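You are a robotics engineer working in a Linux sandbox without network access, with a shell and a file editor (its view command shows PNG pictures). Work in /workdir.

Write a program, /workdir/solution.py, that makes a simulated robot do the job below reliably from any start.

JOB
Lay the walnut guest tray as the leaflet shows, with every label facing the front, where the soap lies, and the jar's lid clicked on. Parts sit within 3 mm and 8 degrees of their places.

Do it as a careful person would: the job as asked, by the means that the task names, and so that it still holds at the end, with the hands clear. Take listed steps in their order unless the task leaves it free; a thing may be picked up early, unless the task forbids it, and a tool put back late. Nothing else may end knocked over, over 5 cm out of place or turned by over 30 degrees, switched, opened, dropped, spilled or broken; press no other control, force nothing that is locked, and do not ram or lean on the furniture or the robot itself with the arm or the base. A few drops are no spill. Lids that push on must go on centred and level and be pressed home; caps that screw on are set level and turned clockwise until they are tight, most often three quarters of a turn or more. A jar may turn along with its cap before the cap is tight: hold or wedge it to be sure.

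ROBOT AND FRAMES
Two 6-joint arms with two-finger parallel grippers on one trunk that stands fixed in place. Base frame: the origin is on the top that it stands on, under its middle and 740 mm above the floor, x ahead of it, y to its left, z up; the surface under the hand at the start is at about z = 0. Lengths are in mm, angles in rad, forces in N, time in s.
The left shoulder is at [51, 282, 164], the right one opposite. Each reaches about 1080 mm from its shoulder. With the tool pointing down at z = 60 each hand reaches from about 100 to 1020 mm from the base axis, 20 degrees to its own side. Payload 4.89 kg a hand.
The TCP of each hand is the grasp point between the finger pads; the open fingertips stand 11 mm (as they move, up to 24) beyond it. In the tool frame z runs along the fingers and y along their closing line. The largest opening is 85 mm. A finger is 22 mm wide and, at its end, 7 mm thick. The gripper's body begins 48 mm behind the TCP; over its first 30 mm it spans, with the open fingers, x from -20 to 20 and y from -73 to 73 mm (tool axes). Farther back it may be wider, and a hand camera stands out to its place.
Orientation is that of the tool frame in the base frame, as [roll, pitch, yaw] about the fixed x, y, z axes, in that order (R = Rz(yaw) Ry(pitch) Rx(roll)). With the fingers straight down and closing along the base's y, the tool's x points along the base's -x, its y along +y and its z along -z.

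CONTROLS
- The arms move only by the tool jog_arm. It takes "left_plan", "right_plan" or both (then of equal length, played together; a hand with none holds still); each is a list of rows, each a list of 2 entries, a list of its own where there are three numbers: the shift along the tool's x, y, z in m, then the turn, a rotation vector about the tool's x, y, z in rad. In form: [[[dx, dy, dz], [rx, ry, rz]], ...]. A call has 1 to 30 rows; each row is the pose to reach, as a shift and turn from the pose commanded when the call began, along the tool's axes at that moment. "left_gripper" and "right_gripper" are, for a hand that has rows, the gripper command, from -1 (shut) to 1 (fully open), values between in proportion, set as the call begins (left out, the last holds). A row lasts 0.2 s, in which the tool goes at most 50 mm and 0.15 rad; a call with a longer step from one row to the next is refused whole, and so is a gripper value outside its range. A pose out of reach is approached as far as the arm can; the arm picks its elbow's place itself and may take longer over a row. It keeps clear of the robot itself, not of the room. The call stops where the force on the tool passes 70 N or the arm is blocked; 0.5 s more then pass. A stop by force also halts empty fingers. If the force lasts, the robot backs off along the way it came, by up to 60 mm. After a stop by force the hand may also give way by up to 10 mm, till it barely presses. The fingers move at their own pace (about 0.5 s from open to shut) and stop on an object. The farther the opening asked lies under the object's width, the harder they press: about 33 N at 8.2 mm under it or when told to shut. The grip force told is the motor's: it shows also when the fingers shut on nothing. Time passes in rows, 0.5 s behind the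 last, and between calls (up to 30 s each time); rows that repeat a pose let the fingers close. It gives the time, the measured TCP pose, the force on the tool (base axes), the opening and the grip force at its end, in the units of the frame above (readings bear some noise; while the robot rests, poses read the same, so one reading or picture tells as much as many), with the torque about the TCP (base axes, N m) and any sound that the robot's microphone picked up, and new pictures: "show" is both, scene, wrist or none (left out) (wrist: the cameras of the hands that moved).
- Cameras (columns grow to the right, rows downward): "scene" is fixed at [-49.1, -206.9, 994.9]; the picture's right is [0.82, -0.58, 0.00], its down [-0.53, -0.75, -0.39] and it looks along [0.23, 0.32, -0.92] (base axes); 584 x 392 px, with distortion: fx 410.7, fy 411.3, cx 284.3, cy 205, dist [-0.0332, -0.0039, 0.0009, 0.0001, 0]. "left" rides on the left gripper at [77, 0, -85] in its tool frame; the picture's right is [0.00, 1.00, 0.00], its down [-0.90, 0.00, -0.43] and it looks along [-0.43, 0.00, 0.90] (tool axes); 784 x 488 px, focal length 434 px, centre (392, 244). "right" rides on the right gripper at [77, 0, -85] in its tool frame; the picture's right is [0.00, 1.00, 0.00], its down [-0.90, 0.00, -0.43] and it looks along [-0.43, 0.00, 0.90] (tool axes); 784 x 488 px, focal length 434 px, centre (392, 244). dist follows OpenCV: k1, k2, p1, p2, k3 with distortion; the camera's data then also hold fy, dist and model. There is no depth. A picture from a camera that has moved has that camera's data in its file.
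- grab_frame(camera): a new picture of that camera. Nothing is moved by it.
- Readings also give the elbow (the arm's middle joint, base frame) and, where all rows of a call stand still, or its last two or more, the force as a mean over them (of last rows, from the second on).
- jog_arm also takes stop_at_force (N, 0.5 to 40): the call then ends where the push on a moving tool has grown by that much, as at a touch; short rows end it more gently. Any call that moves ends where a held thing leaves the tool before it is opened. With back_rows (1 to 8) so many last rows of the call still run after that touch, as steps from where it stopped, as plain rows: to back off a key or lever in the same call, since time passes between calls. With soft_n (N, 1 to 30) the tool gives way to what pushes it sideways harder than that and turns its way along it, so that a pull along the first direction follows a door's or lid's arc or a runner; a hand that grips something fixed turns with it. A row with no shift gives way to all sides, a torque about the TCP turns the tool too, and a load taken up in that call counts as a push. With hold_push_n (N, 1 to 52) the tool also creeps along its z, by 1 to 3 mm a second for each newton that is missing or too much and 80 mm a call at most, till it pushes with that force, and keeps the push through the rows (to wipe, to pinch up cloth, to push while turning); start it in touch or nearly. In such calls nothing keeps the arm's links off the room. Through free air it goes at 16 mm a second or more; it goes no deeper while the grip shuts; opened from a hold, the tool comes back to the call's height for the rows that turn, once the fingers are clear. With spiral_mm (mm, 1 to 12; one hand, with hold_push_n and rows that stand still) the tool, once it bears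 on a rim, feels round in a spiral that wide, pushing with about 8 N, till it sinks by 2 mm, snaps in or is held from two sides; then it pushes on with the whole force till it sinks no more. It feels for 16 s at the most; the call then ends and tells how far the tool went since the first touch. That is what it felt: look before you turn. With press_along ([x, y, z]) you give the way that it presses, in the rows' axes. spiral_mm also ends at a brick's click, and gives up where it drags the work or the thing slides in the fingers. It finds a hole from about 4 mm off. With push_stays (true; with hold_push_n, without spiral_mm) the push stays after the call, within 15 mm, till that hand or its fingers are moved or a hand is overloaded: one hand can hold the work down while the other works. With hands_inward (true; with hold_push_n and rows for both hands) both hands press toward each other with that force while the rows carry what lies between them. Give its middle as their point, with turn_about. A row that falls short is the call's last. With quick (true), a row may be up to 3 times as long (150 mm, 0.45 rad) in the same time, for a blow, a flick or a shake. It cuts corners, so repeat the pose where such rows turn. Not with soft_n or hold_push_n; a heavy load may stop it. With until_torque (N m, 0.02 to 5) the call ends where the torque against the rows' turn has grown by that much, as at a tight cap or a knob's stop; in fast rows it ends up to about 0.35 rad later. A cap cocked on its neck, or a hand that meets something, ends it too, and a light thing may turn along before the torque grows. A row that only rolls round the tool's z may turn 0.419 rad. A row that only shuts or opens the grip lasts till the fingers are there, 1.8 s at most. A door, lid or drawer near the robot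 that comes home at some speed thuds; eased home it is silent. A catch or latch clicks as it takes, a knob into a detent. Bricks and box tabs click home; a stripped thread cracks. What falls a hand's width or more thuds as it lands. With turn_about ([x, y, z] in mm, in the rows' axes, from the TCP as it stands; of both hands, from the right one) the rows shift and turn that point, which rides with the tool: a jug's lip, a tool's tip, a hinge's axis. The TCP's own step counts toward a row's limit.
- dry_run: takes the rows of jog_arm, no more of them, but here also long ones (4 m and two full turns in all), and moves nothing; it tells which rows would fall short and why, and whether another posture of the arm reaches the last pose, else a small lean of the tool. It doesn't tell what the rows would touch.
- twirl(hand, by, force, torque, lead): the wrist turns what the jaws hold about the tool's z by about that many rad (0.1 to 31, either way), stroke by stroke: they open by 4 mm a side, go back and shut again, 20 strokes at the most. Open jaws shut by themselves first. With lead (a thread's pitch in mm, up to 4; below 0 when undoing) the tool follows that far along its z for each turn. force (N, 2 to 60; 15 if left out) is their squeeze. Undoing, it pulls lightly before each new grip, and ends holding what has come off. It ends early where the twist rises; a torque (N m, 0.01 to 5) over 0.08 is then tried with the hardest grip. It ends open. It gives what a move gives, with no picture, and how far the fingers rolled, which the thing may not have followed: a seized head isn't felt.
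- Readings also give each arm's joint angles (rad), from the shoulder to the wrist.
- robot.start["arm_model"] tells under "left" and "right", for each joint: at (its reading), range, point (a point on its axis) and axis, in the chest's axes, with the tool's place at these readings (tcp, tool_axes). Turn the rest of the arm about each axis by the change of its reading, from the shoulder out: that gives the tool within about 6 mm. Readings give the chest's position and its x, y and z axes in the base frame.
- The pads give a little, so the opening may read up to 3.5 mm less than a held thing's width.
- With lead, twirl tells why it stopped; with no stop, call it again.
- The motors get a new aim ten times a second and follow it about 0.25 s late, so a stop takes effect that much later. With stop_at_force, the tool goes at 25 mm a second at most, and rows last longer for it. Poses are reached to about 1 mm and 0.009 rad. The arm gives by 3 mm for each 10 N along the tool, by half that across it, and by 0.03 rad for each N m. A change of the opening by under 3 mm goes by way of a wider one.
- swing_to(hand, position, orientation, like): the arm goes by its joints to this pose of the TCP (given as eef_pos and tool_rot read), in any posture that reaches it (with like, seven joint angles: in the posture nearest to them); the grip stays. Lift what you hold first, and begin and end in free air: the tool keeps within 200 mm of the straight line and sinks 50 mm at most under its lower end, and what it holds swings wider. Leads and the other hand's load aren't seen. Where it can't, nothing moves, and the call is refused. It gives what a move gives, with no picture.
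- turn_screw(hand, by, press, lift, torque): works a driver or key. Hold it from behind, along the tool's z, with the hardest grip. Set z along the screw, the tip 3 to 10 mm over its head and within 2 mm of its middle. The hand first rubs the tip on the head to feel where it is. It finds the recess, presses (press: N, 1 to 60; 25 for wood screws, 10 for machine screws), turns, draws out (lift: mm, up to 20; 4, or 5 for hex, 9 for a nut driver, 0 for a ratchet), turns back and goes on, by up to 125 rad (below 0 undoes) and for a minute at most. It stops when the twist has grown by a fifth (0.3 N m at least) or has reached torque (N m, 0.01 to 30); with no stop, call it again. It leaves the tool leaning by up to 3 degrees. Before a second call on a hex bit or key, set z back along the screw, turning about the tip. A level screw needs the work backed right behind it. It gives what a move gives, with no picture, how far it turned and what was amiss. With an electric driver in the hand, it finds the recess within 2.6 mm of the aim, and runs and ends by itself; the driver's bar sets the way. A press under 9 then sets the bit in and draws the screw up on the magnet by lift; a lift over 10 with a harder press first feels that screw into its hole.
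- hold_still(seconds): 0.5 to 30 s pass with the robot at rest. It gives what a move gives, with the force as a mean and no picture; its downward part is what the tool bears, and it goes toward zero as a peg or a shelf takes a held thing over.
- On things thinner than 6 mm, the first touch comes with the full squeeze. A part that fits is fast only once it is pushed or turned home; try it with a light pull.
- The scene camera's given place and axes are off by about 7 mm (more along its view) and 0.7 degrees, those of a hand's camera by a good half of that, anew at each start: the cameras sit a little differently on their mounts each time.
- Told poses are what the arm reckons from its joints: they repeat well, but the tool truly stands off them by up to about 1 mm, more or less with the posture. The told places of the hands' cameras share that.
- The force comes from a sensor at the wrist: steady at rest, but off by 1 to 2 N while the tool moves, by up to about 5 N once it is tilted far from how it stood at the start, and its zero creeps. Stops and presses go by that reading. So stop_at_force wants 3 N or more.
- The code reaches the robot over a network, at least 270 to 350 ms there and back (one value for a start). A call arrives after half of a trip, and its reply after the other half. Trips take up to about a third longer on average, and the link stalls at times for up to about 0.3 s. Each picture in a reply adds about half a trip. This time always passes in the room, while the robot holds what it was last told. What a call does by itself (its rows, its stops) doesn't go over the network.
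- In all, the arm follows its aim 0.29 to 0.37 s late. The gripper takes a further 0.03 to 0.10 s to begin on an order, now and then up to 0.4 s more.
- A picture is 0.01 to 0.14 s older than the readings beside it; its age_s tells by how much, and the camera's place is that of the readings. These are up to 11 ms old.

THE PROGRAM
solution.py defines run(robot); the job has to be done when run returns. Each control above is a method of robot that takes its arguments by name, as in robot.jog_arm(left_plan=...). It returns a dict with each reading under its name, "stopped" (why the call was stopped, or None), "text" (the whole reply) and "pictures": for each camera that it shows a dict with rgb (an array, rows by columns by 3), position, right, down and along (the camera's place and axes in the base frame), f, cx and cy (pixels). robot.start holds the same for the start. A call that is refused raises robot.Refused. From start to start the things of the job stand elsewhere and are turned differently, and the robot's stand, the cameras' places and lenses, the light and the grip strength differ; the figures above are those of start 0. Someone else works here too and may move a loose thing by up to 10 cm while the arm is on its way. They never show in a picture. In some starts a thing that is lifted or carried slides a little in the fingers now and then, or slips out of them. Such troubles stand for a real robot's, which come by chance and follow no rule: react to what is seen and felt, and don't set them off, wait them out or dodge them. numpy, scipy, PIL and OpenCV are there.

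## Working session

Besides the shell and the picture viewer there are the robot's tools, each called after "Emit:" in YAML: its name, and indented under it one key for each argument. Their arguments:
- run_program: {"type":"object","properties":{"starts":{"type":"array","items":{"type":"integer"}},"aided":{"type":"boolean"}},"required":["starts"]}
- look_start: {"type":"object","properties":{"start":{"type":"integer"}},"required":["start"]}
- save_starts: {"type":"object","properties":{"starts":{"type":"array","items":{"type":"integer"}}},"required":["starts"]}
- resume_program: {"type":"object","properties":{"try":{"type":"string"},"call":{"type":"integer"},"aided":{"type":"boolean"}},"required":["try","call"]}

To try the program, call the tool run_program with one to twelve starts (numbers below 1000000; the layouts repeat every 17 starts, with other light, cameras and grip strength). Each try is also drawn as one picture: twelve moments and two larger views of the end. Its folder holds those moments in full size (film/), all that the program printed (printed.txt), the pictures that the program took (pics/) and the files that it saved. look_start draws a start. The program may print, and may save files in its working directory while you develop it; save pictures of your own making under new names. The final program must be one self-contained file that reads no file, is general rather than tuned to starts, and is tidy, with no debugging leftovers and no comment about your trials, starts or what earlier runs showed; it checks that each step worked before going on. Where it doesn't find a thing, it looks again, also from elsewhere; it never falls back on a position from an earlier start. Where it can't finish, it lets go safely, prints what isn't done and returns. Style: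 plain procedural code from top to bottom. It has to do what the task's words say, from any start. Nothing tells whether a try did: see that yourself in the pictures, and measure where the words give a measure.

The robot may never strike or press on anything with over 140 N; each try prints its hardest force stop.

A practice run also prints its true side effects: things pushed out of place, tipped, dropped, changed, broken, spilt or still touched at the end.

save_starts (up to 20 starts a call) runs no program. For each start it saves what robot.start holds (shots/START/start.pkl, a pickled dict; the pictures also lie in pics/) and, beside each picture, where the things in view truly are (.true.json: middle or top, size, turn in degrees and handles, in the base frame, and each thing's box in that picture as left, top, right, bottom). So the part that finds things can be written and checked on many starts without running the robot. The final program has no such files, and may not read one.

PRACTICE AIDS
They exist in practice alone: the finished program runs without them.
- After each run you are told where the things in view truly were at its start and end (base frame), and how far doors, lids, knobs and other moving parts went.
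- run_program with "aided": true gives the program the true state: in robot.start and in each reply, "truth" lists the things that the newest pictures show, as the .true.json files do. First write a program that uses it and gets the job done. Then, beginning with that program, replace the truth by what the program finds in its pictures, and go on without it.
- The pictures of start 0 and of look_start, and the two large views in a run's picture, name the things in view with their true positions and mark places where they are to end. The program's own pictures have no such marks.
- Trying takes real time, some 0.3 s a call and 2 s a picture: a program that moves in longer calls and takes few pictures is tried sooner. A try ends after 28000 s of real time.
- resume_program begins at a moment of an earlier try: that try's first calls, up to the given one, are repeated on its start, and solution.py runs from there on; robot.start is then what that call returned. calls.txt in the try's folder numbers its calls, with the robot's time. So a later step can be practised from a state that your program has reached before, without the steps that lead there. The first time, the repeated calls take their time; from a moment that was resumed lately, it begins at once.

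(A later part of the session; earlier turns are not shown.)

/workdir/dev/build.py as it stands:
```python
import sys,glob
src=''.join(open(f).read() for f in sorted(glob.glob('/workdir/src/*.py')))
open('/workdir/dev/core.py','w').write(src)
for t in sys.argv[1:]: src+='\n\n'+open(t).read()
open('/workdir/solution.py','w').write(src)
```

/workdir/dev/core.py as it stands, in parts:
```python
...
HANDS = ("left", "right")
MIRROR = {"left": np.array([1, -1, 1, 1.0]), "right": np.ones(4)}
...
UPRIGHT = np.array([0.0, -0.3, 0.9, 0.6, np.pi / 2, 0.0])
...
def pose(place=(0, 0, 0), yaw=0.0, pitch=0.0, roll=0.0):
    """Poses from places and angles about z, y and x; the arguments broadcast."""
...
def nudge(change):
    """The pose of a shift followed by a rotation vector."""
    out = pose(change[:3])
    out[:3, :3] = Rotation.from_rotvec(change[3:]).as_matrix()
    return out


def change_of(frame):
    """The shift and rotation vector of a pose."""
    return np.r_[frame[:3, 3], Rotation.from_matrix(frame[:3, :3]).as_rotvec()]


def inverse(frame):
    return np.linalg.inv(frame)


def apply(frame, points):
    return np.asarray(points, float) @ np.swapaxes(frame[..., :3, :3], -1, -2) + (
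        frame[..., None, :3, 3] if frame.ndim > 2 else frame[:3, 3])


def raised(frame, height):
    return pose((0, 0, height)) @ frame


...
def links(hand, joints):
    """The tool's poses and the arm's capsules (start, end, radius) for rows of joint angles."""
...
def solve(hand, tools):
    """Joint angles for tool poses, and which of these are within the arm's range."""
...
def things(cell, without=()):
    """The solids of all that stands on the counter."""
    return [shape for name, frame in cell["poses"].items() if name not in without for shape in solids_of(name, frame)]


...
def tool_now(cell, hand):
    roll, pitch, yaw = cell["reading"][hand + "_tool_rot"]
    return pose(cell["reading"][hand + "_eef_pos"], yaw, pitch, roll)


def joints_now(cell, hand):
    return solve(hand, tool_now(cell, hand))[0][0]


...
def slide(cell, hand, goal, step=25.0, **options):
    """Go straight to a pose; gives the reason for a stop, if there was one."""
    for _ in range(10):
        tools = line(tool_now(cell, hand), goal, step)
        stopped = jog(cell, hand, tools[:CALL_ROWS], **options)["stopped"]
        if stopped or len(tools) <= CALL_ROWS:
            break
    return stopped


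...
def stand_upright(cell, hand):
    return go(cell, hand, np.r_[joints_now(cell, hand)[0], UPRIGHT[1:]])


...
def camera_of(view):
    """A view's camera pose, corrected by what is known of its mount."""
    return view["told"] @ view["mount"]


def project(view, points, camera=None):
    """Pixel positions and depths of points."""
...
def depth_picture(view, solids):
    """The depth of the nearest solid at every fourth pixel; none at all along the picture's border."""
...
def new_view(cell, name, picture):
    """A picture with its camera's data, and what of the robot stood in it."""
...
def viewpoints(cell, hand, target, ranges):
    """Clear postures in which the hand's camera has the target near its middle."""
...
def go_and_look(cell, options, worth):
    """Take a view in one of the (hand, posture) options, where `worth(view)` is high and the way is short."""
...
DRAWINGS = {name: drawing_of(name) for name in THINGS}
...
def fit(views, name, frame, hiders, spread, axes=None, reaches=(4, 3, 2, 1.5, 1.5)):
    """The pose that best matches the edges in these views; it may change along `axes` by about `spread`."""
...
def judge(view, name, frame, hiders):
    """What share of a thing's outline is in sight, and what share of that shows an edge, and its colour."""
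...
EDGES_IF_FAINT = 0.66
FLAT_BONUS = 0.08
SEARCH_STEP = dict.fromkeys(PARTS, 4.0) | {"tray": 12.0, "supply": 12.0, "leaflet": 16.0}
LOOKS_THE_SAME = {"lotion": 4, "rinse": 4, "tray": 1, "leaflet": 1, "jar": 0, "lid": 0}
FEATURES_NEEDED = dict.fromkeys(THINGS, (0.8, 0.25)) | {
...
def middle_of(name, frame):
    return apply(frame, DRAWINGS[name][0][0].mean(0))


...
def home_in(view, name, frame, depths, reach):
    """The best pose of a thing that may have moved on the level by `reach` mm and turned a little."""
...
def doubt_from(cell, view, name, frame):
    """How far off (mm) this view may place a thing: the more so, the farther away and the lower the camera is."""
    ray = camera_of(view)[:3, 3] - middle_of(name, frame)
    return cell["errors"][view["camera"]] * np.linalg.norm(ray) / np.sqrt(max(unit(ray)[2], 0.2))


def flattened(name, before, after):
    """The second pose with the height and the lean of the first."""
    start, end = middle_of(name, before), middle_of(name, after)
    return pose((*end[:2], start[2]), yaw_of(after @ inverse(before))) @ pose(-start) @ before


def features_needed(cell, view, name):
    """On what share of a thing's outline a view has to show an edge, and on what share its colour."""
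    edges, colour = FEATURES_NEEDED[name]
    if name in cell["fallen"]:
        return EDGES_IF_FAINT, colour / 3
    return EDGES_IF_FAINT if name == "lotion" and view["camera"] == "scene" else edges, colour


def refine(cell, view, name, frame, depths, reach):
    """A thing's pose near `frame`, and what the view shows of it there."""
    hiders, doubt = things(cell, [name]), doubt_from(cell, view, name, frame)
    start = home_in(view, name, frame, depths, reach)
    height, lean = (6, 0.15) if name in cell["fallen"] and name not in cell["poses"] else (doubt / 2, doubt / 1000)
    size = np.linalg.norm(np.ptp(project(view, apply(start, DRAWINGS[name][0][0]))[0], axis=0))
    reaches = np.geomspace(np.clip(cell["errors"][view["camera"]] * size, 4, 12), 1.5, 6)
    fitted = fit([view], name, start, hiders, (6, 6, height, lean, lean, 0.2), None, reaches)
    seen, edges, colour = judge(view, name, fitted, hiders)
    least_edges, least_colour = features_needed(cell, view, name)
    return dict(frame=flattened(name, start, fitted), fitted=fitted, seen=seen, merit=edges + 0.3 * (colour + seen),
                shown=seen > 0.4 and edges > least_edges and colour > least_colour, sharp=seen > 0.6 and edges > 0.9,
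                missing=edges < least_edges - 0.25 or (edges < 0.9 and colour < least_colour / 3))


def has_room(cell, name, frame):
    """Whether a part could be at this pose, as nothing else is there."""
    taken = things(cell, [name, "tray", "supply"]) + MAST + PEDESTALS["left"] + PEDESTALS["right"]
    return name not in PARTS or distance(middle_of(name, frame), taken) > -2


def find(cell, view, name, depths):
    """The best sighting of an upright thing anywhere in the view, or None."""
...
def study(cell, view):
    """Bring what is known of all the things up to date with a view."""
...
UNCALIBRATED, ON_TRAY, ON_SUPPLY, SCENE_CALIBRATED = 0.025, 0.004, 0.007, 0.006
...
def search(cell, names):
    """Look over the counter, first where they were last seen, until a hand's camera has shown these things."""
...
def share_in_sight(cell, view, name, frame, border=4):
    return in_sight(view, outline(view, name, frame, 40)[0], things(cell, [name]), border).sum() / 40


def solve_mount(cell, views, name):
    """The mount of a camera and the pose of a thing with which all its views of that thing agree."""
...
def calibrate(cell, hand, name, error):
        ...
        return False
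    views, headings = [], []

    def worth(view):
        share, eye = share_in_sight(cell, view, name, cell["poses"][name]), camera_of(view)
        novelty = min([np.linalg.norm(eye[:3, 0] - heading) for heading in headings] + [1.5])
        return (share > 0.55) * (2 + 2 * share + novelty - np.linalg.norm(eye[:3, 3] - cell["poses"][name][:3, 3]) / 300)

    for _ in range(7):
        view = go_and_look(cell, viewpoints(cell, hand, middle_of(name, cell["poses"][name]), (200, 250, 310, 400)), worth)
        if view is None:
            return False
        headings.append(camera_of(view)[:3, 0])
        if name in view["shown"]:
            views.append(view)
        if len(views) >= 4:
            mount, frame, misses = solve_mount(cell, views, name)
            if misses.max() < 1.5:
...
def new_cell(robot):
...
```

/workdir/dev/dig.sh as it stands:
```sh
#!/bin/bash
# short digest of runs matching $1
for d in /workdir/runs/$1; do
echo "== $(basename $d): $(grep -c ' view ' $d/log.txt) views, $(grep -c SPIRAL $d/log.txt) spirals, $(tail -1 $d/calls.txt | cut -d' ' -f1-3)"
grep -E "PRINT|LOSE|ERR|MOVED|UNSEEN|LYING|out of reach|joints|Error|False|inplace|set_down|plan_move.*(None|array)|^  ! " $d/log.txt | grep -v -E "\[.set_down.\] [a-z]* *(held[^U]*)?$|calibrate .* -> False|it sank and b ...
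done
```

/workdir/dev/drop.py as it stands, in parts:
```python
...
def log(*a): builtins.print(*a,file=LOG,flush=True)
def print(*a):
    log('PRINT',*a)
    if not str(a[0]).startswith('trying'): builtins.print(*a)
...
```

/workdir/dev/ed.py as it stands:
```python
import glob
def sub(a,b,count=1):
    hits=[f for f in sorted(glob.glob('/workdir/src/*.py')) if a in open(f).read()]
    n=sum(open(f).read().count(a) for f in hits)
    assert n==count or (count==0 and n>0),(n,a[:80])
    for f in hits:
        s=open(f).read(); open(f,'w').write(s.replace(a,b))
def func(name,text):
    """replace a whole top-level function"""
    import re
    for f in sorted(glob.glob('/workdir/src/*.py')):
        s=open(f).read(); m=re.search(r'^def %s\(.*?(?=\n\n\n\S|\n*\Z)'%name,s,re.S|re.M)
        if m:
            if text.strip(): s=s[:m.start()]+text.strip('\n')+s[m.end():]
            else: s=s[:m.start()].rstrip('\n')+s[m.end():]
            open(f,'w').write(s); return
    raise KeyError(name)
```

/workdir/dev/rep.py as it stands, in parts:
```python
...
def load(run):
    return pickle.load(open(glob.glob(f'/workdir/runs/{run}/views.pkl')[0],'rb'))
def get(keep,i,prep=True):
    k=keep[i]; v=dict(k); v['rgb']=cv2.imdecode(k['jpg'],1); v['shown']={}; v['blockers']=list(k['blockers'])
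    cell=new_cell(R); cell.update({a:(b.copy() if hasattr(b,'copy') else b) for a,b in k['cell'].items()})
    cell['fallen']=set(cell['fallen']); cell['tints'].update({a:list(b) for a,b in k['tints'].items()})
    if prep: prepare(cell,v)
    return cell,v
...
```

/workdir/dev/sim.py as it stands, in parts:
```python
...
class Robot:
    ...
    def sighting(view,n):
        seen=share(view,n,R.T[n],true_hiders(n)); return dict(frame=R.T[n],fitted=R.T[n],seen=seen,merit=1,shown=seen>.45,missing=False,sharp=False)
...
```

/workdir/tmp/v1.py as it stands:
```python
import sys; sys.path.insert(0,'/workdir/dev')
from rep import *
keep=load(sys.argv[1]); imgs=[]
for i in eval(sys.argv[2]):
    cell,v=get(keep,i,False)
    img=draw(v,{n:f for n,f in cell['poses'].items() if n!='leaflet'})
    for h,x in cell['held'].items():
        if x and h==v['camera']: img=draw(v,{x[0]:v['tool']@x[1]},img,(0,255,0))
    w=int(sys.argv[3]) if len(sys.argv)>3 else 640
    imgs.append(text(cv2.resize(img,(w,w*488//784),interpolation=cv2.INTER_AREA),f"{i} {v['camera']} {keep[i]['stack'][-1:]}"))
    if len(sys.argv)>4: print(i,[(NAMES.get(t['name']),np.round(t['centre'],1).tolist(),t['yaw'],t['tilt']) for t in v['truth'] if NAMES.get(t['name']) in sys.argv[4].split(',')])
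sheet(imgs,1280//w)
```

```bash
cd /workdir && head -42 runs/029_start154/log.txt | cut -c1-330; echo; dev/dig.sh "029_start156" 170 40
```

```text
      view 0  s ['survey'] letrsurideshsolilo +leaflet[491.  24.   0.] +tray[ 137. -167.    0.] +supply[167. 188.  -0.] +rinse[301. -45.   0.] +dental kit[324.  37.   0.] +shower cap[294. 112.   0.] +soap[131. 282.   4.] +lid[132.  86.   4.] +lotion[ 37. 261.   0.]
  ! 1 18.3 ['left hand out of reach, approached as far as the arm can: row 10 (row 10: joint 6 at its end (1 is at the shoulder); short by 33.0 mm and 0.052 rad)']
     joints (array([ 0.52,  0.18,  0.55,  3.88, -1.58, -3.06]), array([ 0.52, -0.27,  0.97,  0.7 ,  1.58,  0.08]))
      view 1  s ['overview'] letrsurideshsolilo MOVED lotion[ 76. 100.   0.] ERR lotion 126/35
  overview ->  | call 4 clock 23.6 cpu 1
      view 2  l ['survey'] trsurideshsolija +jar[127. 183.   4.]
  ! 8 35.5 ['left hand out of reach, approached as far as the arm can: row 7 (row 7: joint 6 at its end (1 is at the shoulder); short by 10.0 mm and 0.105 rad)']
     joints (array([ 0.49,  0.41,  1.09,  4.13, -1.36, -3.06]), array([0.49, 0.01, 1.33, 0.83, 1.37, 0.08]))
      view 3  l ['survey'] sushsoliloja MOVED lotion[-88. -93.   0.]
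  ! 12 48.2 ['left hand out of reach, approached as far as the arm can: row 17 (row 17: joint 6 at its end (1 is at the shoulder); short by 4.0 mm and 0.035 rad)']
     joints (array([ 0.39,  0.13,  0.56,  3.82, -1.57, -3.06]), array([ 0.39, -0.29,  0.91,  0.6 ,  1.57,  0.08]))
      view 4  r ['calibrate'] tr
  ! 17 60.3 ['left hand out of reach, approached as far as the arm can: row 2 (row 2: joint 6 at its end (1 is at the shoulder); short by 6.0 mm and 0.052 rad)']
     joints (array([ 0.41,  0.14,  0.56,  3.82, -1.58, -3.06]), array([ 0.41, -0.29,  0.91,  0.61,  1.58,  0.08]))
      view 5  r ['calibrate'] 
  ! 22 72.6 ['left hand out of reach, approached as far as the arm can: row 2 (row 2: joint 6 at its end (1 is at the shoulder); short by 7.0 mm and 0.07 rad)']
     joints (array([ 0.42,  0.14,  0.55,  3.81, -1.58, -3.06]), array([ 0.42, -0.29,  0.9 ,  0.6 ,  1.58,  0.08]))
      view 6  r ['calibrate'] tr
  ! 26 81.4 ['left hand out of reach, approached as far as the arm can: row 2 (row 2: joint 6 at its end (1 is at the shoulder); short by 6.0 mm and 0.07 rad)']
     joints (array([ 0.44,  0.14,  0.54,  3.81, -1.58, -3.06]), array([ 0.44, -0.29,  0.9 ,  0.61,  1.58,  0.08]))
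      view 7  r ['calibrate'] 
  ! 31 93.7 ['left hand out of reach, approached as far as the arm can: row 2 (row 2: joint 6 at its end (1 is at the shoulder); short by 6.0 mm and 0.07 rad)']
     joints (array([ 0.45,  0.15,  0.53,  3.81, -1.58, -3.06]), array([ 0.45, -0.28,  0.9 ,  0.6 ,  1.58,  0.08]))
      view 8  r ['calibrate'] tr
  ! 35 101.2 ['left hand out of reach, approached as far as the arm can: row 2 (row 2: joint 6 at its end (1 is at the shoulder); short by 5.0 mm and 0.052 rad)']
     joints (array([ 0.46,  0.14,  0.53,  3.81, -1.58, -3.06]), array([ 0.46, -0.29,  0.9 ,  0.6 ,  1.58,  0.08]))
      view 9  r ['calibrate'] tr
      mount [ 2.08  0.5   3.86 -0.11 -0.06  0.21] miss [0.46 0.38 0.41 0.2 ]
      view 9 again r ['calibrate'] tr
      view 9 again r ['calibrate'] tr
      view 9 again r ['calibrate'] tr
      view 9 again r ['calibrate'] tr
  calibrate right tray -> True | call 38 clock 106.3 cpu 10
  ! 40 118.0 ['left hand out of reach, approached as far as the arm can: row 20 (row 20: joint 4 at its end (1 is at the shoulder); short by 26.0 mm and 0.07 rad)']
     joints (array([ 1.19,  0.87,  0.76,  4.76, -1.58, -0.32]), array([1.19, 0.36, 1.58, 1.93, 1.58, 2.83]))
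  ! 42 124.5 ['left hand out of reach, approached as far as the arm can: row 2 (row 2: joint 6 at its end (1 is at the shoulder); short by 4.0 mm and 0.14 rad)']
     joints (array([ 1.03,  0.92,  0.72,  4.58, -1.35, -3.06]), array([1.03, 0.39, 1.5 , 1.69, 1.35, 0.08]))
  ! 43 125.7 ['left hand out of reach, approached as far as the arm can: row 1 (row 1: joint 6 at its end (1 is at the shoulder); short by 3.0 mm and 0.052 rad)']
     joints (array([ 1.04,  0.92,  0.72,  4.58, -1.35, -3.06]), array([1.04, 0.39, 1.5 , 1.69, 1.35, 0.08]))
  ! 44 126.9 ['left hand out of reach, approached as far as the arm can: row 1 (row 1: joint 6 at its end (1 is at the shoulder); short by 1.0 mm and 0.052 rad)']
     joints (array([ 1.04,  0.92,  0.72,  4.58, -1.35, -3.06]), array([1.04, 0.39, 1.5 , 1.69, 1.35, 0.08]))
  ! 45 128.1 ['left hand out of reach, approached as far as the arm can: row 1 (row 1: joint 6 at its end (1 is at the shoulder); short by 2.0 mm and 0.07 rad)']

== 029_start156: 210 views, 15 spirals, 901 2433.2 s
view 13  r ['calibrate'] suridesolija MOVED supply[ -1. -18.   0.]
plan_move lotion -> None | call 90 clock 233.5 cpu 0
plan_move lotion -> None | call 101 clock 262.0 cpu 0
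set_down right -> True | call 127 clock 323.5 cpu 1
PRINT trying again: the lotion does not show clearly
PRINT trying again: the lotion does not show clearly
PRINT trying again: the lotion does not show clearly
PRINT trying again: the lotion does not show clearly
PRINT trying again: the lotion does not show clearly
PRINT trying again: the lotion does not show clearly
PRINT trying again: the lotion does not show clearly
PRINT trying again: the lotion does not show clearly
PRINT trying again: the lotion does not show clearly
PRINT trying again: the lotion does not show clearly
PRINT trying again: the lotion does not show clearly
PRINT trying again: the lotion does not show clearly
PRINT trying again: the lotion does not show clearly
PRINT trying again: the lotion does not show clearly
PRINT trying again: the lotion does not show clearly
PRINT trying again: the lotion does not show clearly
PRINT trying again: the lotion does not show clearly
PRINT trying again: the lotion does not show clearly
PRINT trying again: the rinse does not go into its place
set_down right -> False | call 240 clock 575.6 cpu 0
set_down right -> False | call 240 clock 575.6 cpu 0
set_down right -> False | call 240 clock 575.6 cpu 0
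set_down right -> False | call 240 clock 575.6 cpu 0
set_down right -> False | call 240 clock 575.6 cpu 0
set_down right -> False | call 240 clock 575.6 cpu 0
set_down right -> False | call 240 clock 575.6 cpu 0
set_down right -> False | call 240 clock 575.6 cpu 0
set_down right -> False | call 240 clock 575.6 cpu 0
set_down right -> False | call 240 clock 575.6 cpu 0
set_down right -> False | call 240 clock 575.6 cpu 0
set_down right -> False | call 240 clock 575.6 cpu 0
set_down right -> False | call 240 clock 575.6 cpu 0
set_down right -> False | call 240 clock 575.6 cpu 0
set_down right -> False | call 240 clock 575.6 cpu 0
set_down right -> False | call 240 clock 575.6 cpu 0
set_down right -> False | call 240 clock 575.6 cpu 0
```

```bash
cd /workdir && head -5 runs/029_start154/calls.txt | cut -c1-300; ls shots | tr '\n' ' '; sed -n '/survey ->/,$p' runs/029_start156/log.txt | cut -c1-200 | uniq | head -75
```

```text
1 18.3 s jog_arm
2 22.3 s jog_arm
3 23.6 s hold_still
4 23.9 s grab_frame
5 29.3 s jog_arm
0 1 10 11 12 13 14 15 16 17 18 19 2 20 21 22 23 24 25 26 27 28 29 3 30 31 32 4 46 5 6 63 7 8 80 9 97  survey ->  | call 90 clock 233.5 cpu 42
 calibrate right tray -> False | call 90 clock 233.5 cpu 0
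 calibrate right supply -> False | call 90 clock 233.5 cpu 0
 calibrate left tray -> False | call 90 clock 233.5 cpu 0
 plan_move lotion -> None | call 90 clock 233.5 cpu 0
 plan_clearing lotion -> ('dental kit', 'left', 2.53, 'tilt', 0.8, array([300., 140.,   0.])) | call 90 clock 233.5 cpu 1
      view 26  l ['examine'] desolo
      view 27  l ['examine'] sh
      view 28  l ['examine'] sudeshso
 examine dental kit left ->  | call 101 clock 262.0 cpu 2
 calibrate right tray -> False | call 101 clock 262.0 cpu 0
 calibrate right supply -> False | call 101 clock 262.0 cpu 0
 calibrate left tray -> False | call 101 clock 262.0 cpu 0
 plan_move lotion -> None | call 101 clock 262.0 cpu 0
 plan_clearing lotion -> ('dental kit', 'right', 3.64, 'tilt', 0.55, array([300., 140.,   0.])) | call 101 clock 262.0 cpu 1
      view 29  r ['take'] de
      view 30  r ['take'] 
 take ->  | call 117 clock 300.6 cpu 1
      view 31  r ['set_down'] deli held[ 1.  -1.7 -4.9]
      view 32  r ['set_down'] le
 set_down right -> True | call 127 clock 323.5 cpu 1
 calibrate right tray -> False | call 127 clock 323.5 cpu 0
 calibrate right supply -> False | call 127 clock 323.5 cpu 0
 calibrate left tray -> False | call 127 clock 323.5 cpu 0
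 plan_move lotion -> ('lotion', 'right', 1.69, 'tilt', 0.0, '') | call 127 clock 323.5 cpu 0
      view 33  l ['examine'] lo
PRINT trying again: the lotion does not show clearly
 recover ->  | call 133 clock 344.4 cpu 0
 calibrate right tray -> False | call 133 clock 344.4 cpu 0
 calibrate right supply -> False | call 133 clock 344.4 cpu 0
 calibrate left tray -> False | call 133 clock 344.4 cpu 0
 plan_move lotion -> ('lotion', 'right', 1.69, 'tilt', 0.0, '') | call 133 clock 344.4 cpu 0
      view 34  l ['examine'] lo
PRINT trying again: the lotion does not show clearly
 recover ->  | call 136 clock 348.4 cpu 0
 calibrate right tray -> False | call 136 clock 348.4 cpu 0
 calibrate right supply -> False | call 136 clock 348.4 cpu 0
 calibrate left tray -> False | call 136 clock 348.4 cpu 0
 plan_move lotion -> ('lotion', 'right', 1.69, 'tilt', 0.0, '') | call 136 clock 348.4 cpu 0
      view 35  l ['examine'] lo
PRINT trying again: the lotion does not show clearly
 recover ->  | call 139 clock 352.4 cpu 0
 calibrate right tray -> False | call 139 clock 352.4 cpu 0
 calibrate right supply -> False | call 139 clock 352.4 cpu 0
 calibrate left tray -> False | call 139 clock 352.4 cpu 0
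 plan_move lotion -> ('lotion', 'right', 1.7, 'tilt', 0.0, '') | call 139 clock 352.4 cpu 0
      view 36  l ['examine'] lo
PRINT trying again: the lotion does not show clearly
 recover ->  | call 142 clock 356.4 cpu 0
 calibrate right tray -> False | call 142 clock 356.4 cpu 0
 calibrate right supply -> False | call 142 clock 356.4 cpu 0
 calibrate left tray -> False | call 142 clock 356.4 cpu 0
 plan_move lotion -> ('lotion', 'right', 1.69, 'tilt', 0.0, '') | call 142 clock 356.4 cpu 0
      view 37  l ['examine'] lo
PRINT trying again: the lotion does not show clearly
 recover ->  | call 145 clock 360.4 cpu 0
 calibrate right tray -> False | call 145 clock 360.4 cpu 0
 calibrate right supply -> False | call 145 clock 360.4 cpu 0
 calibrate left tray -> False | call 145 clock 360.4 cpu 0
 plan_move lotion -> ('lotion', 'right', 1.69, 'tilt', 0.0, '') | call 145 clock 360.4 cpu 0
      view 38  l ['examine'] lo
PRINT trying again: the lotion does not show clearly
 recover ->  | call 148 clock 364.4 cpu 0
 calibrate right tray -> False | call 148 clock 364.4 cpu 0
 calibrate right supply -> False | call 148 clock 364.4 cpu 0
 calibrate left tray -> False | call 148 clock 364.4 cpu 0
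 plan_move lotion -> ('lotion', 'right', 1.69, 'tilt', 0.0, '') | call 148 clock 364.4 cpu 0
      view 39  l ['examine'] lo
PRINT trying again: the lotion does not show clearly
 recover ->  | call 151 clock 368.4 cpu 0
 calibrate right tray -> False | call 151 clock 368.4 cpu 0
 calibrate right supply -> False | call 151 clock 368.4 cpu 0
 calibrate left tray -> False | call 151 clock 368.4 cpu 0
 plan_move lotion -> ('lotion', 'right', 1.69, 'tilt', 0.0, '') | call 151 clock 368.4 cpu 0
      view 40  l ['examine'] lo
```

Emit:
save_starts:
  starts: [154,156]

```text
shots/154: start.pkl, pics/000_scene.true.json, pics/000_right.true.json, pics/000_left.true.json
shots/156: start.pkl, pics/000_scene.true.json, pics/000_right.true.json, pics/000_left.true.json
```

```bash
cd /workdir && sed -n '1,/survey ->/p' runs/029_start156/log.txt | cut -c1-150 | uniq; python - <<'EOF'
import sys; sys.path.insert(0,'/workdir/dev')
from rep import *
for s in sorted(int(x) for x in os.listdir('shots')):
    o=pickle.load(open(f'shots/{s}/start.pkl','rb'))
    for h in HANDS:
        q=np.delete(o[h+'_joint angles'],2); m=solve(h,pose(o[h+'_eef_pos'],*o[h+'_tool_rot'][::-1]))
        if s in(0,154,156) or np.abs(q-m[0][0]).max()>.05: print(s,h,q,m[0][0],m[1],o[h+'_eef_pos'])
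print({k:[(j['range']) for j in v['joints']] if 'joints' in v else v for k,v in o['arm_model'].items() if k=='left'})
EOF
```

```text
      view 0  s ['survey'] letrsurideshliloja +leaflet[ 418. -104.    0.] +tray[ 175. -162.    0.] +supply[170. 188.  -0.] +rinse[382. 216.   0.] +den
      view 1  s ['overview'] letrsurideshliloja
  overview ->  | call 4 clock 21.5 cpu 2
      view 2  r ['survey'] trsurideshsolija +soap[142. 253.   4.]
      view 3  r ['survey'] trsuridesoliloja
      view 4  r ['calibrate'] 
      view 5  r ['calibrate'] 
      view 6  r ['calibrate'] 
      view 7  r ['calibrate'] 
      view 8  r ['calibrate'] 
      view 9  r ['calibrate'] 
      view 10  r ['calibrate'] 
  calibrate right tray -> False | call 33 clock 96.7 cpu 11
      view 11  r ['calibrate'] sudesolija
      view 12  r ['calibrate'] su
      view 13  r ['calibrate'] suridesolija MOVED supply[ -1. -18.   0.]
      view 14  r ['calibrate'] trsurilija
      mount [0.41 3.28 7.21 0.83 0.8  0.92] miss [1.83 2.45 3.18 1.67]
      view 15  r ['calibrate'] suso
      mount [4.47 0.07 9.08 0.13 0.03 0.54] miss [1.87 2.   1.57 4.48]
      view 16  r ['calibrate'] solija
      view 17  r ['calibrate'] sudesolija
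      mount [2.52 2.66 8.83 0.65 0.34 0.15] miss [0.82 1.82 1.62 0.74]
  calibrate right supply -> False | call 60 clock 163.3 cpu 9
  calibrate left tray -> False | call 60 clock 163.3 cpu 0
      view 18  l ['calibrate'] susolija
      view 19  l ['calibrate'] susoja
      view 20  l ['calibrate'] suridesolija
      view 21  l ['calibrate'] sudesolija
      mount [-2.09 -1.22 -7.13  0.15  0.98 -0.65] miss [1.69 0.92 1.25 1.34]
      view 22  l ['calibrate'] suridesolija
      mount [ 3.29 -2.58 -7.36 -0.1   0.11 -0.25] miss [0.15 0.38 0.2  0.34]
      view 22 again l ['calibrate'] susoja
      view 22 again l ['calibrate'] suridesolijatrsh
      view 22 again l ['calibrate'] sudesolijari
      view 22 again l ['calibrate'] suridesolija
  calibrate left supply -> True | call 78 clock 203.9 cpu 4
      view 23  s ['overview'] letrsurishsoliloja
  overview ->  | call 83 clock 216.6 cpu 1
      view 24  l ['sharpen'] letrsurideshso
      view 25  l ['sharpen'] letrsurideshli
  sharpen leaflet ->  | call 90 clock 233.5 cpu 1
  sharpen supply ->  | call 90 clock 233.5 cpu 0
 survey ->  | call 90 clock 233.5 cpu 42
0 left [ 0.07 -0.09  1.83  1.74  1.57  0.07] [ 0.07 -0.09  1.83  1.74  1.57  0.07] [ True] [499.1, 256.2, 278.1]
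0 right [ 0.14 -0.03  1.61  1.58  1.57  0.14] [ 0.14 -0.03  1.61  1.58  1.57  0.14] [ True] [516.3, -220.2, 341.7]
154 left [ 0.5   0.39  0.88  4.41 -1.57 -2.64] [ 0.51 -0.11  1.46  1.35  1.57  0.5 ] [ True] [377.3, 90.2, 429.9]
154 right [ 0.01 -0.07  1.83  1.76  1.57  0.01] [ 0.01 -0.07  1.83  1.76  1.57  0.01] [ True] [513.1, -281.7, 271.9]
156 left [-0.26 -0.29  1.99  1.71  1.57 -0.26] [-0.26 -0.29  1.99  1.71  1.57 -0.26] [ True] [450.6, 386.7, 276.7]
156 right [0.4  0.26 1.48 1.74 1.57 0.4 ] [0.4  0.26 1.49 1.74 1.57 0.4 ] [ True] [557.4, -66.9, 265.2]
{'left': {'at': [-0.26424, -0.28676, 0.0, 1.99212, 1.70466, 1.57062, -0.26442], 'range': [[-2.96706, 2.96706], [-1.65806, 1.95477], [0.0, 0.0], [0.03491, 2.86234], [-1.15192, 4.76475], [-2.96706, 2.96706], [-3.05433, 3.05433]], 'point': [[60.0, 420.0, 0.0], [96.0, 286.8, 0.0], [96.0, 286.8, 0.0], [-54.2, 381.9, 407.7], [320.8, 483.3, 355.1], [353.9, 360.7, 355.1], [450.4, 386.8, 255.0]], 'axis': [[0.0, 0.0, -1.0], [-0.2611, 0.9653, 0.0], [0.0, 0.0, 0.0], [-0.2611, 0.9653, 0.0], [0.2611, -0.9653, 0.0], [0.9653, 0.2611, -0.0007], [0.0006, 0.0004, 1.0]], 'slides': [False, False, False, False, False, False, False], 'tcp': [450.3, 386.7, 113.0], 'tool_axes': [[-1.0, 0.0002, 0.0006], [0.0002, 1.0, -0.0004], [-0.0006, -0.0004, -1.0]]}}
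```

Emit:
save_starts:
  starts: [200,201,202,203,204,205,206,207,208,209,210,211,212,213,214,215,216,217,218,219]

```text
shots/200: start.pkl, pics/000_scene.true.json, pics/000_right.true.json, pics/000_left.true.json
shots/201: start.pkl, pics/000_scene.true.json, pics/000_right.true.json, pics/000_left.true.json
shots/202: start.pkl, pics/000_scene.true.json, pics/000_right.true.json, pics/000_left.true.json
shots/203: start.pkl, pics/000_scene.true.json, pics/000_right.true.json, pics/000_left.true.json
shots/204: start.pkl, pics/000_scene.true.json, pics/000_right.true.json, pics/000_left.true.json
shots/205: start.pkl, pics/000_scene.true.json, pics/000_right.true.json, pics/000_left.true.json
shots/206: start.pkl, pics/000_scene.true.json, pics/000_right.true.json, pics/000_left.true.json
shots/207: start.pkl, pics/000_scene.true.json, pics/000_right.true.json, pics/000_left.true.json
shots/208: start.pkl, pics/000_scene.true.json, pics/000_right.true.json, pics/000_left.true.json
shots/209: start.pkl, pics/000_scene.true.json, pics/000_right.true.json, pics/000_left.true.json
shots/210: start.pkl, pics/000_scene.true.json, pics/000_right.true.json, pics/000_left.true.json
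shots/211: start.pkl, pics/000_scene.true.json, pics/000_right.true.json, pics/000_left.true.json
shots/212: start.pkl, pics/000_scene.true.json, pics/000_right.true.json, pics/000_left.true.json
shots/213: start.pkl, pics/000_scene.true.json, pics/000_right.true.json, pics/000_left.true.json
shots/214: start.pkl, pics/000_scene.true.json, pics/000_right.true.json, pics/000_left.true.json
shots/215: start.pkl, pics/000_scene.true.json, pics/000_right.true.json, pics/000_left.true.json
shots/216: start.pkl, pics/000_scene.true.json, pics/000_right.true.json, pics/000_left.true.json
shots/217: start.pkl, pics/000_scene.true.json, pics/000_right.true.json, pics/000_left.true.json
shots/218: start.pkl, pics/000_scene.true.json, pics/000_right.true.json, pics/000_left.true.json
shots/219: start.pkl, pics/000_scene.true.json, pics/000_right.true.json, pics/000_left.true.json
```

Emit:
save_starts:
  starts: [220,221,222,223,224,225,226,227,228,229,230,231,232,233,234,235,236,237,238,239]

```text
shots/220: start.pkl, pics/000_scene.true.json, pics/000_right.true.json, pics/000_left.true.json
shots/221: start.pkl, pics/000_scene.true.json, pics/000_right.true.json, pics/000_left.true.json
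shots/222: start.pkl, pics/000_scene.true.json, pics/000_right.true.json, pics/000_left.true.json
shots/223: start.pkl, pics/000_scene.true.json, pics/000_right.true.json, pics/000_left.true.json
shots/224: start.pkl, pics/000_scene.true.json, pics/000_right.true.json, pics/000_left.true.json
shots/225: start.pkl, pics/000_scene.true.json, pics/000_right.true.json, pics/000_left.true.json
shots/226: start.pkl, pics/000_scene.true.json, pics/000_right.true.json, pics/000_left.true.json
shots/227: start.pkl, pics/000_scene.true.json, pics/000_right.true.json, pics/000_left.true.json
shots/228: start.pkl, pics/000_scene.true.json, pics/000_right.true.json, pics/000_left.true.json
shots/229: start.pkl, pics/000_scene.true.json, pics/000_right.true.json, pics/000_left.true.json
shots/230: start.pkl, pics/000_scene.true.json, pics/000_right.true.json, pics/000_left.true.json
shots/231: start.pkl, pics/000_scene.true.json, pics/000_right.true.json, pics/000_left.true.json
shots/232: start.pkl, pics/000_scene.true.json, pics/000_right.true.json, pics/000_left.true.json
shots/233: start.pkl, pics/000_scene.true.json, pics/000_right.true.json, pics/000_left.true.json
shots/234: start.pkl, pics/000_scene.true.json, pics/000_right.true.json, pics/000_left.true.json
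shots/235: start.pkl, pics/000_scene.true.json, pics/000_right.true.json, pics/000_left.true.json
shots/236: start.pkl, pics/000_scene.true.json, pics/000_right.true.json, pics/000_left.true.json
shots/237: start.pkl, pics/000_scene.true.json, pics/000_right.true.json, pics/000_left.true.json
shots/238: start.pkl, pics/000_scene.true.json, pics/000_right.true.json, pics/000_left.true.json
shots/239: start.pkl, pics/000_scene.true.json, pics/000_right.true.json, pics/000_left.true.json
```

Emit:
save_starts:
  starts: [240,241,242,243,244,245,246,247,248,249,250,251,252,253,254,255,256,257,258,259]

```text
shots/240: start.pkl, pics/000_scene.true.json, pics/000_right.true.json, pics/000_left.true.json
shots/241: start.pkl, pics/000_scene.true.json, pics/000_right.true.json, pics/000_left.true.json
shots/242: start.pkl, pics/000_scene.true.json, pics/000_right.true.json, pics/000_left.true.json
shots/243: start.pkl, pics/000_scene.true.json, pics/000_right.true.json, pics/000_left.true.json
shots/244: start.pkl, pics/000_scene.true.json, pics/000_right.true.json, pics/000_left.true.json
shots/245: start.pkl, pics/000_scene.true.json, pics/000_right.true.json, pics/000_left.true.json
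shots/246: start.pkl, pics/000_scene.true.json, pics/000_right.true.json, pics/000_left.true.json
shots/247: start.pkl, pics/000_scene.true.json, pics/000_right.true.json, pics/000_left.true.json
shots/248: start.pkl, pics/000_scene.true.json, pics/000_right.true.json, pics/000_left.true.json
shots/249: start.pkl, pics/000_scene.true.json, pics/000_right.true.json, pics/000_left.true.json
shots/250: start.pkl, pics/000_scene.true.json, pics/000_right.true.json, pics/000_left.true.json
shots/251: start.pkl, pics/000_scene.true.json, pics/000_right.true.json, pics/000_left.true.json
shots/252: start.pkl, pics/000_scene.true.json, pics/000_right.true.json, pics/000_left.true.json
shots/253: start.pkl, pics/000_scene.true.json, pics/000_right.true.json, pics/000_left.true.json
shots/254: start.pkl, pics/000_scene.true.json, pics/000_right.true.json, pics/000_left.true.json
shots/255: start.pkl, pics/000_scene.true.json, pics/000_right.true.json, pics/000_left.true.json
shots/256: start.pkl, pics/000_scene.true.json, pics/000_right.true.json, pics/000_left.true.json
shots/257: start.pkl, pics/000_scene.true.json, pics/000_right.true.json, pics/000_left.true.json
shots/258: start.pkl, pics/000_scene.true.json, pics/000_right.true.json, pics/000_left.true.json
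shots/259: start.pkl, pics/000_scene.true.json, pics/000_right.true.json, pics/000_left.true.json
```

```bash
cd /workdir && python tmp/v1.py 029_start156 "[4,5,6,7,8,9]" 426; cat > tmp/t15.py <<'EOF'
import sys; sys.path.insert(0,'/workdir/dev')
from rep import *
keep=load('029_start156')
for i in range(3,11):
    cell,v=get(keep,i); name='tray'; hid=things(cell,[name]); known=cell['poses'][name]
    depths=depth_picture(v,v['blockers']+hid); doubt, near = cell["doubts"][name], doubt_from(cell, v, name, known)
    s=refine(cell,v,name,known,depths,doubt+near+3)
    print(i,round(doubt,1),round(near,1),known[:3,3],s['fitted'][:3,3],np.array(judge(v,name,s['fitted'],hid)))
EOF
python tmp/t15.py
```

```text
3 29.2 11.8 [ 171.74 -171.12    0.  ] [ 173.09 -169.31    9.6 ] [0.96 0.99 0.94]
4 12.4 6.3 [ 173.06 -169.32    0.  ] [ 167.81 -162.69    3.49] [0.88 0.66 0.98]
5 12.4 7.5 [ 173.06 -169.32    0.  ] [ 157.04 -177.26    0.23] [1.   0.75 0.91]
6 12.4 6.3 [ 173.06 -169.32    0.  ] [ 172.75 -163.84    4.07] [0.91 0.63 0.95]
7 12.4 6.7 [ 173.06 -169.32    0.  ] [ 164.41 -162.88    0.42] [1.   0.69 0.92]
8 12.4 6.3 [ 173.06 -169.32    0.  ] [ 173.74 -169.25    1.75] [0.87 0.68 0.9 ]
9 12.4 7.5 [ 173.06 -169.32    0.  ] [ 165.07 -159.33    4.99] [0.89 0.76 0.91]
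10 12.4 6.3 [ 173.06 -169.32    0.  ] [ 170.72 -162.17    3.42] [0.81 0.71 0.93]
```

View /workdir/tmp/a.png

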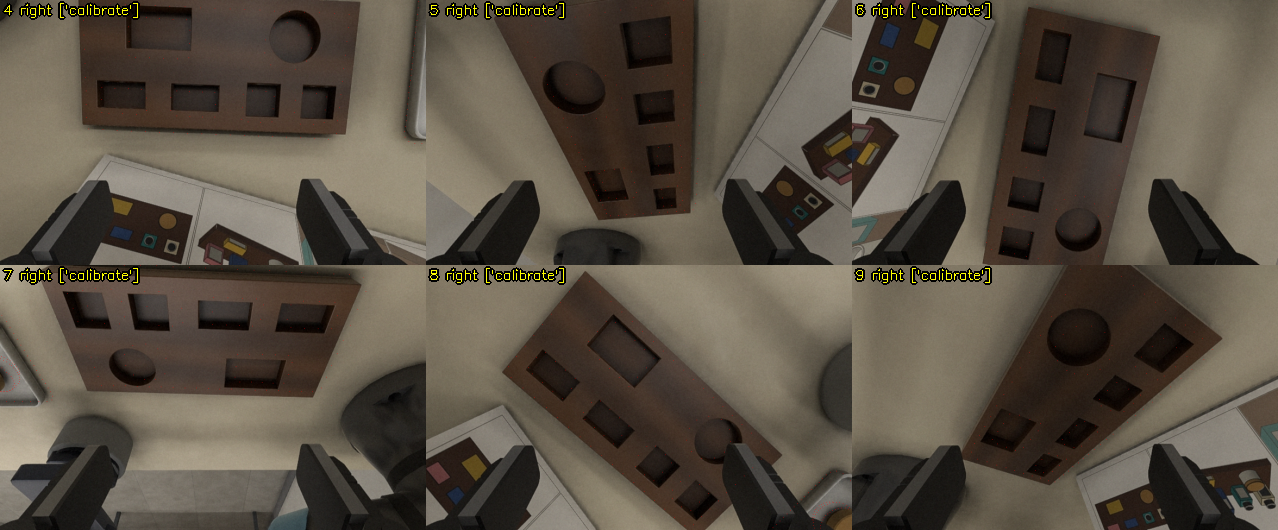

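```bash
cd /workdir && python - <<'EOF'
import sys,re; sys.path.insert(0,'/workdir/dev')
from rep import *
Q=[];P=[]
for s in sorted(int(x) for x in os.listdir('shots')):
    o=pickle.load(open(f'shots/{s}/start.pkl','rb'))
    for h in HANDS:
        q=np.delete(o[h+'_joint angles'],2); m=solve(h,pose(o[h+'_eef_pos'],*o[h+'_tool_rot'][::-1]))
        if np.abs(q-m[0][0]).max()>.05 or not m[1][0]: print(s,h,q,m[0][0],m[1],o[h+'_eef_pos'])
        else: Q.append(q)
        P.append(np.array(o[h+'_eef_pos'])*MIRROR[h][:3])
print(len(Q),np.min(Q,0),np.max(Q,0),np.min(P,0),np.max(P,0))
M=[]
for p in glob.glob('runs/02[1-9]*/log.txt'):
    L=open(p).read().split('\n')
    for i,l in enumerate(L):
        if 'mount [' in l and i+1<len(L) and 'again' in L[i+1] and ' s [' not in L[i+1]: M.append([float(x) for x in re.search(r'\[(.*?)\]',l).group(1).split()])
M=np.unique(np.round(M,0),axis=0); print(len(M),M.std(0),np.abs(M).max(0),np.sort(M[:,2]))
EOF
```

```text
154 left [ 0.5   0.39  0.88  4.41 -1.57 -2.64] [ 0.51 -0.11  1.46  1.35  1.57  0.5 ] [ True] [377.3, 90.2, 429.9]
197 [-0.61 -0.44  1.18  1.51  1.57 -0.61] [0.66 0.33 2.17 1.84 1.57 0.66] [ 377.3 -566.9  240.5] [664.6  52.6 429.9]
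81 [2.26 2.47 5.16 0.22 0.16 0.29] [ 6.  6. 14.  1.  1.  1.] [-14. -12.  -9.  -9.  -8.  -8.  -7.  -7.  -7.  -7.  -7.  -7.  -7.  -7.  -7.  -6.  -6.  -6.  -6.  -6.  -5.  -5.  -5.  -5.  -4.  -4.  -4.  -4.  -4.  -4.  -3.  -3.  -3.
  -3.  -3.  -3.  -3.  -3.  -2.  -2.  -1.  -1.  -1.  -1.   0.   0.   0.   0.   1.   1.   1.   1.   1.   2.   2.   2.   2.   2.   3.   3.   4.   4.   4.   4.   4.   4.
   4.   5.   5.   5.   5.   5.   6.   6.   6.   6.   7.   8.   8.   8.   8.]
```

```bash
cd /workdir && cat > tmp/t16.py <<'EOF'
import sys; sys.path.insert(0,'/workdir/dev')
from rep import *
import time
rs=np.random.default_rng(1); res={}
t0=time.time()
for run in ['029_start153','029_start160','029_start162','029_start165','029_start167']:
    keep=load(run); final={k['camera']:k['mount'] for k in keep}; late=keep[30]['cell']['poses']
    ids=[i for i,k in enumerate(keep[:30]) if k['stack'][-1:]==['calibrate']]
    for i in ids:
        cell,v=get(keep,i); hand=v['camera']
        name='tray' if share_in_sight(cell,v,'tray',cell['poses']['tray'])>.55 else 'supply'
        told=v['told']@final[hand]; cell['errors'][hand]=UNCALIBRATED; v['mount']=np.eye(4)
        for dz in (-16,-9,0,9,16):
            v['told']=told@inverse(nudge(np.r_[rs.normal(size=2)*3,dz,rs.normal(size=3)*.005]))
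            known=pose((*rs.normal(size=2)*5,0))@late[name]@pose(yaw=rs.normal()*.01); hid=things(cell,[name])
            s=refine(cell,v,name,known,depth_picture(v,v['blockers']+hid),12+doubt_from(cell,v,name,known)+3)
            res.setdefault((name,dz),[]).append(s['shown'] or s['sharp'])
for k in sorted(res): print(k,sum(res[k]),'/',len(res[k]),end='; ')
print(round(time.time()-t0))
EOF
python tmp/t16.py
```

```text
('supply', -16) 14 / 18; ('supply', -9) 18 / 18; ('supply', 0) 17 / 18; ('supply', 9) 14 / 18; ('supply', 16) 13 / 18; ('tray', -16) 8 / 41; ('tray', -9) 28 / 41; ('tray', 0) 34 / 41; ('tray', 9) 15 / 41; ('tray', 16) 1 / 41; 25
```

```bash
cd /workdir && python - <<'EOF'
import sys; sys.path.insert(0,'dev')
from ed import *
func('refine','''def refine(cell, view, name, frame, depths, reach):
    """A thing's pose near `frame`, and what the view shows of it there."""
    hiders, doubt = things(cell, [name]), doubt_from(cell, view, name, frame)
    height, lean = (6, 0.15) if name in cell["fallen"] and name not in cell["poses"] else (doubt / 2, doubt / 1000)
    least_edges, least_colour = features_needed(cell, view, name)
    sightings, along = [], camera_of(view)[:3, 2]
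    unsure = view["camera"] in HANDS and cell["errors"][view["camera"]] == UNCALIBRATED and name in ("tray", "supply")
    for nearer in DEPTH_ERRORS if unsure else (0,):
        start = home_in(view, name, pose(-nearer * along) @ frame, depths, reach)
        size = np.linalg.norm(np.ptp(project(view, apply(start, DRAWINGS[name][0][0]))[0], axis=0))
        reaches = np.geomspace(np.clip(cell["errors"][view["camera"]] * size, 4, 12), 1.5, 6)
        fitted = fit([view], name, start, hiders, (6, 6, height, lean, lean, 0.2), None, reaches)
        seen, edges, colour = judge(view, name, fitted, hiders)
        sightings.append(dict(
            frame=flattened(name, frame, pose(nearer * along) @ fitted), fitted=fitted, seen=seen,
            merit=edges + 0.3 * (colour + seen), sharp=seen > 0.6 and edges > 0.9,
            shown=seen > 0.4 and edges > least_edges and colour > least_colour,
            missing=edges < least_edges - 0.25 or (edges < 0.9 and colour < least_colour / 3)))
        if edges > 0.95:
            break
    return max(sightings, key=lambda sighting: sighting["merit"])
''')
sub('''FLAT_BONUS = 0.08
''','''FLAT_BONUS = 0.08
DEPTH_ERRORS = (0, 7, -7, 14, -14)
''')
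EOF
python dev/build.py dev/watch.py; python tmp/t16.py; python tmp/t15.py
```

```text
('supply', -16) 18 / 18; ('supply', -9) 18 / 18; ('supply', 0) 18 / 18; ('supply', 9) 16 / 18; ('supply', 16) 18 / 18; ('tray', -16) 40 / 41; ('tray', -9) 41 / 41; ('tray', 0) 40 / 41; ('tray', 9) 41 / 41; ('tray', 16) 34 / 41; 63
3 29.2 11.8 [ 171.74 -171.12    0.  ] [ 173.09 -169.31    9.6 ] [0.96 0.99 0.94]
4 12.4 6.3 [ 173.06 -169.32    0.  ] [ 166.81 -166.79   12.21] [0.85 0.9  0.94]
5 12.4 7.5 [ 173.06 -169.32    0.  ] [ 164.55 -154.5    11.12] [0.92 0.95 0.86]
6 12.4 6.3 [ 173.06 -169.32    0.  ] [ 171.23 -161.65   13.09] [0.88 0.96 0.93]
7 12.4 6.7 [ 173.06 -169.32    0.  ] [ 173.61 -157.88   10.33] [0.94 0.94 0.73]
8 12.4 6.3 [ 173.06 -169.32    0.  ] [ 169.62 -165.26   12.74] [0.86 0.99 0.95]
9 12.4 7.5 [ 173.06 -169.32    0.  ] [ 161.06 -158.73   10.48] [0.87 0.96 0.78]
10 12.4 6.3 [ 173.06 -169.32    0.  ] [ 170.06 -159.17   13.18] [0.78 0.94 0.95]
```

```bash
cd /workdir && python - <<'EOF'
import sys; sys.path.insert(0,'dev')
from ed import *
sub('''    for _ in range(7):
        view = go_and_look(cell, viewpoints(cell, hand, middle_of(name, cell["poses"][name]), (200''','''    for _ in range(10):
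        view = go_and_look(cell, viewpoints(cell, hand, middle_of(name, cell["poses"][name]), (200''')
EOF
cat > dev/flip.py <<'EOF'
def run(robot):
    cell=new_cell(robot); hand='left'
    def show(): print(np.round(cell['reading'][hand+'_joint angles'],2),cell['reading'][hand+'_eef_pos'],cell['reading']['clock'])
    q=np.r_[joints_now(cell,hand)[0],UPRIGHT[1:]]
    for name,tool in (('up',raised(tool_now(cell,hand),100)),('upright',links(hand,q)[0][0]),('same',tool_now(cell,hand))):
        try:
            like=np.insert(solve(hand,tool)[0][0],2,0)
            cell['reading']=robot.swing_to(hand=hand,position=tool[:3,3].tolist(),orientation=Rotation.from_matrix(tool[:3,:3]).as_euler('xyz').tolist(),like=like.tolist())
            print(name,cell['reading']['stopped'],[l for l in cell['reading']['text'].split('\n') if not re.match(r'(clock|left_|right_|chest)',l)]); show()
        except robot.Refused as e: print(name,'refused',e)
EOF
python dev/build.py dev/flip.py; cat > tmp/t17.py <<'EOF'
import sys; sys.path.insert(0,'/workdir/dev')
from rep import *
keep=load('029_start156')
for ids,name in (([4,5,6,7],'tray'),([7,8,9,10],'tray'),([11,12,13,14],'supply')):
    V=[]
    for i in ids:
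        cell,v=get(keep,i,False); V.append(study(cell,v))
    m,f,miss=solve_mount(cell,V,name); print(change_of(m)*(1,1,1,57,57,57),f[:3,3],miss)
EOF
python tmp/t17.py
```

```text
[ 3.67  0.66 12.11  0.54  0.11  0.27] [ 167.14 -162.39    0.68] [0.38 0.33 0.32 0.2 ]
[ 3.29  0.65 11.55  0.54  0.15  0.38] [ 167.45 -162.36    0.89] [0.24 0.34 0.33 0.38]
[ 2.79  0.74 10.79  0.4   0.2   0.39] [160.16 185.86   0.29] [1.11 0.98 0.44 1.27]
```

Emit:
run_program:
  starts: [154]
  aided: true

```text
start 154: the program ran to its end; ended at 12 s after 3 calls; force stops 0; side effects: none; picture: runs/034_start154/film.png
truly, at the start (base frame, mm): walnut guest tray middle [132.0, -162.0, 11.0], turned -82.0 degrees; body lotion bottle middle [33.0, 263.0, 41.0], turned 6.0 degrees; mouth rinse bottle middle [293.0, -40.0, 41.0], turned -67.0 degrees; dental kit carton middle [317.0, 41.0, 45.0], turned 129.0 degrees; shower cap carton middle [288.0, 116.0, 31.0], turned 26.0 degrees; wrapped face soap middle [124.0, 285.0, 19.0], turned -90.0 degrees; cotton pad jar middle [126.0, 180.0, 27.0], turned -90.0 degrees; bamboo jar lid middle [126.0, 90.0, 13.0], turned -90.0 degrees; guest tray leaflet middle [486.0, 30.0, 133.0], turned -92.0 degrees
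truly, at the end (base frame, mm): walnut guest tray middle [132.0, -162.0, 11.0], turned -82.0 degrees; body lotion bottle middle [86.0, 254.0, 43.0], turned -1.0 degrees; mouth rinse bottle middle [293.0, -40.0, 41.0], turned -67.0 degrees; dental kit carton middle [317.0, 41.0, 45.0], turned 129.0 degrees; shower cap carton middle [288.0, 116.0, 31.0], turned 26.0 degrees; wrapped face soap middle [133.0, 285.0, 19.0], turned -91.0 degrees; cotton pad jar middle [133.0, 180.0, 27.0], turned -91.0 degrees; bamboo jar lid middle [131.0, 90.0, 13.0], turned -91.0 degrees; guest tray leaflet middle [486.0, 30.0, 133.0], turned -92.0 degrees
up None ['the left upper arm leant on something, up to 12 N']
[ 0.51 -0.02  0.    1.11  1.09  1.57  0.51] [377.1, 90.3, 529.8] 6.9
upright None []
[ 0.5  -0.3   0.    0.9   0.6   1.57 -0.  ] [167.7, 207.3, 651.0] 9.5
same None []
[ 0.51 -0.11  0.    1.46  1.35  1.57  0.51] [377.1, 90.2, 429.4] 12.3
```

```bash
cd /workdir && python - <<'EOF'
import sys; sys.path.insert(0,'dev')
from ed import *
func('joints_now','''def is_flipped(cell, hand):
    """Whether an arm holds its wrist the other way round than `solve` has it."""
    return cell["reading"][hand + "_joint angles"][5] < 0.1


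def joints_now(cell, hand):
    if is_flipped(cell, hand):
        return np.delete(cell["reading"][hand + "_joint angles"], 2)
    return solve(hand, tool_now(cell, hand))[0][0]
''')
EOF
cat > dev/flip.py <<'EOF'
_jog=jog
def jog(cell,hand,tools,opening=None,**o):
    for part in np.array_split(tools,-(-len(tools)//6)):
        r=_jog(cell,hand,part,opening,**o)
        print(len(part),np.round(r[hand+'_joint angles'],2),r[hand+'_eef_pos'],r['clock'],[l for l in r['text'].split('\n') if not re.match(r'(clock|left_|right_|chest|truth|left joints|right joints|head|stops|hardest)',l)])
    return r
def run(robot):
    cell=new_cell(robot)
    study(cell, new_view(cell, "scene", cell["robot"].start["pictures"]["scene"]))
    print(np.abs(links('left',joints_now(cell,'left'))[0][0]-tool_now(cell,'left')).max())
    print(stand_upright(cell,'left'))
EOF
python dev/build.py dev/flip.py
```

```text
(no output)
```

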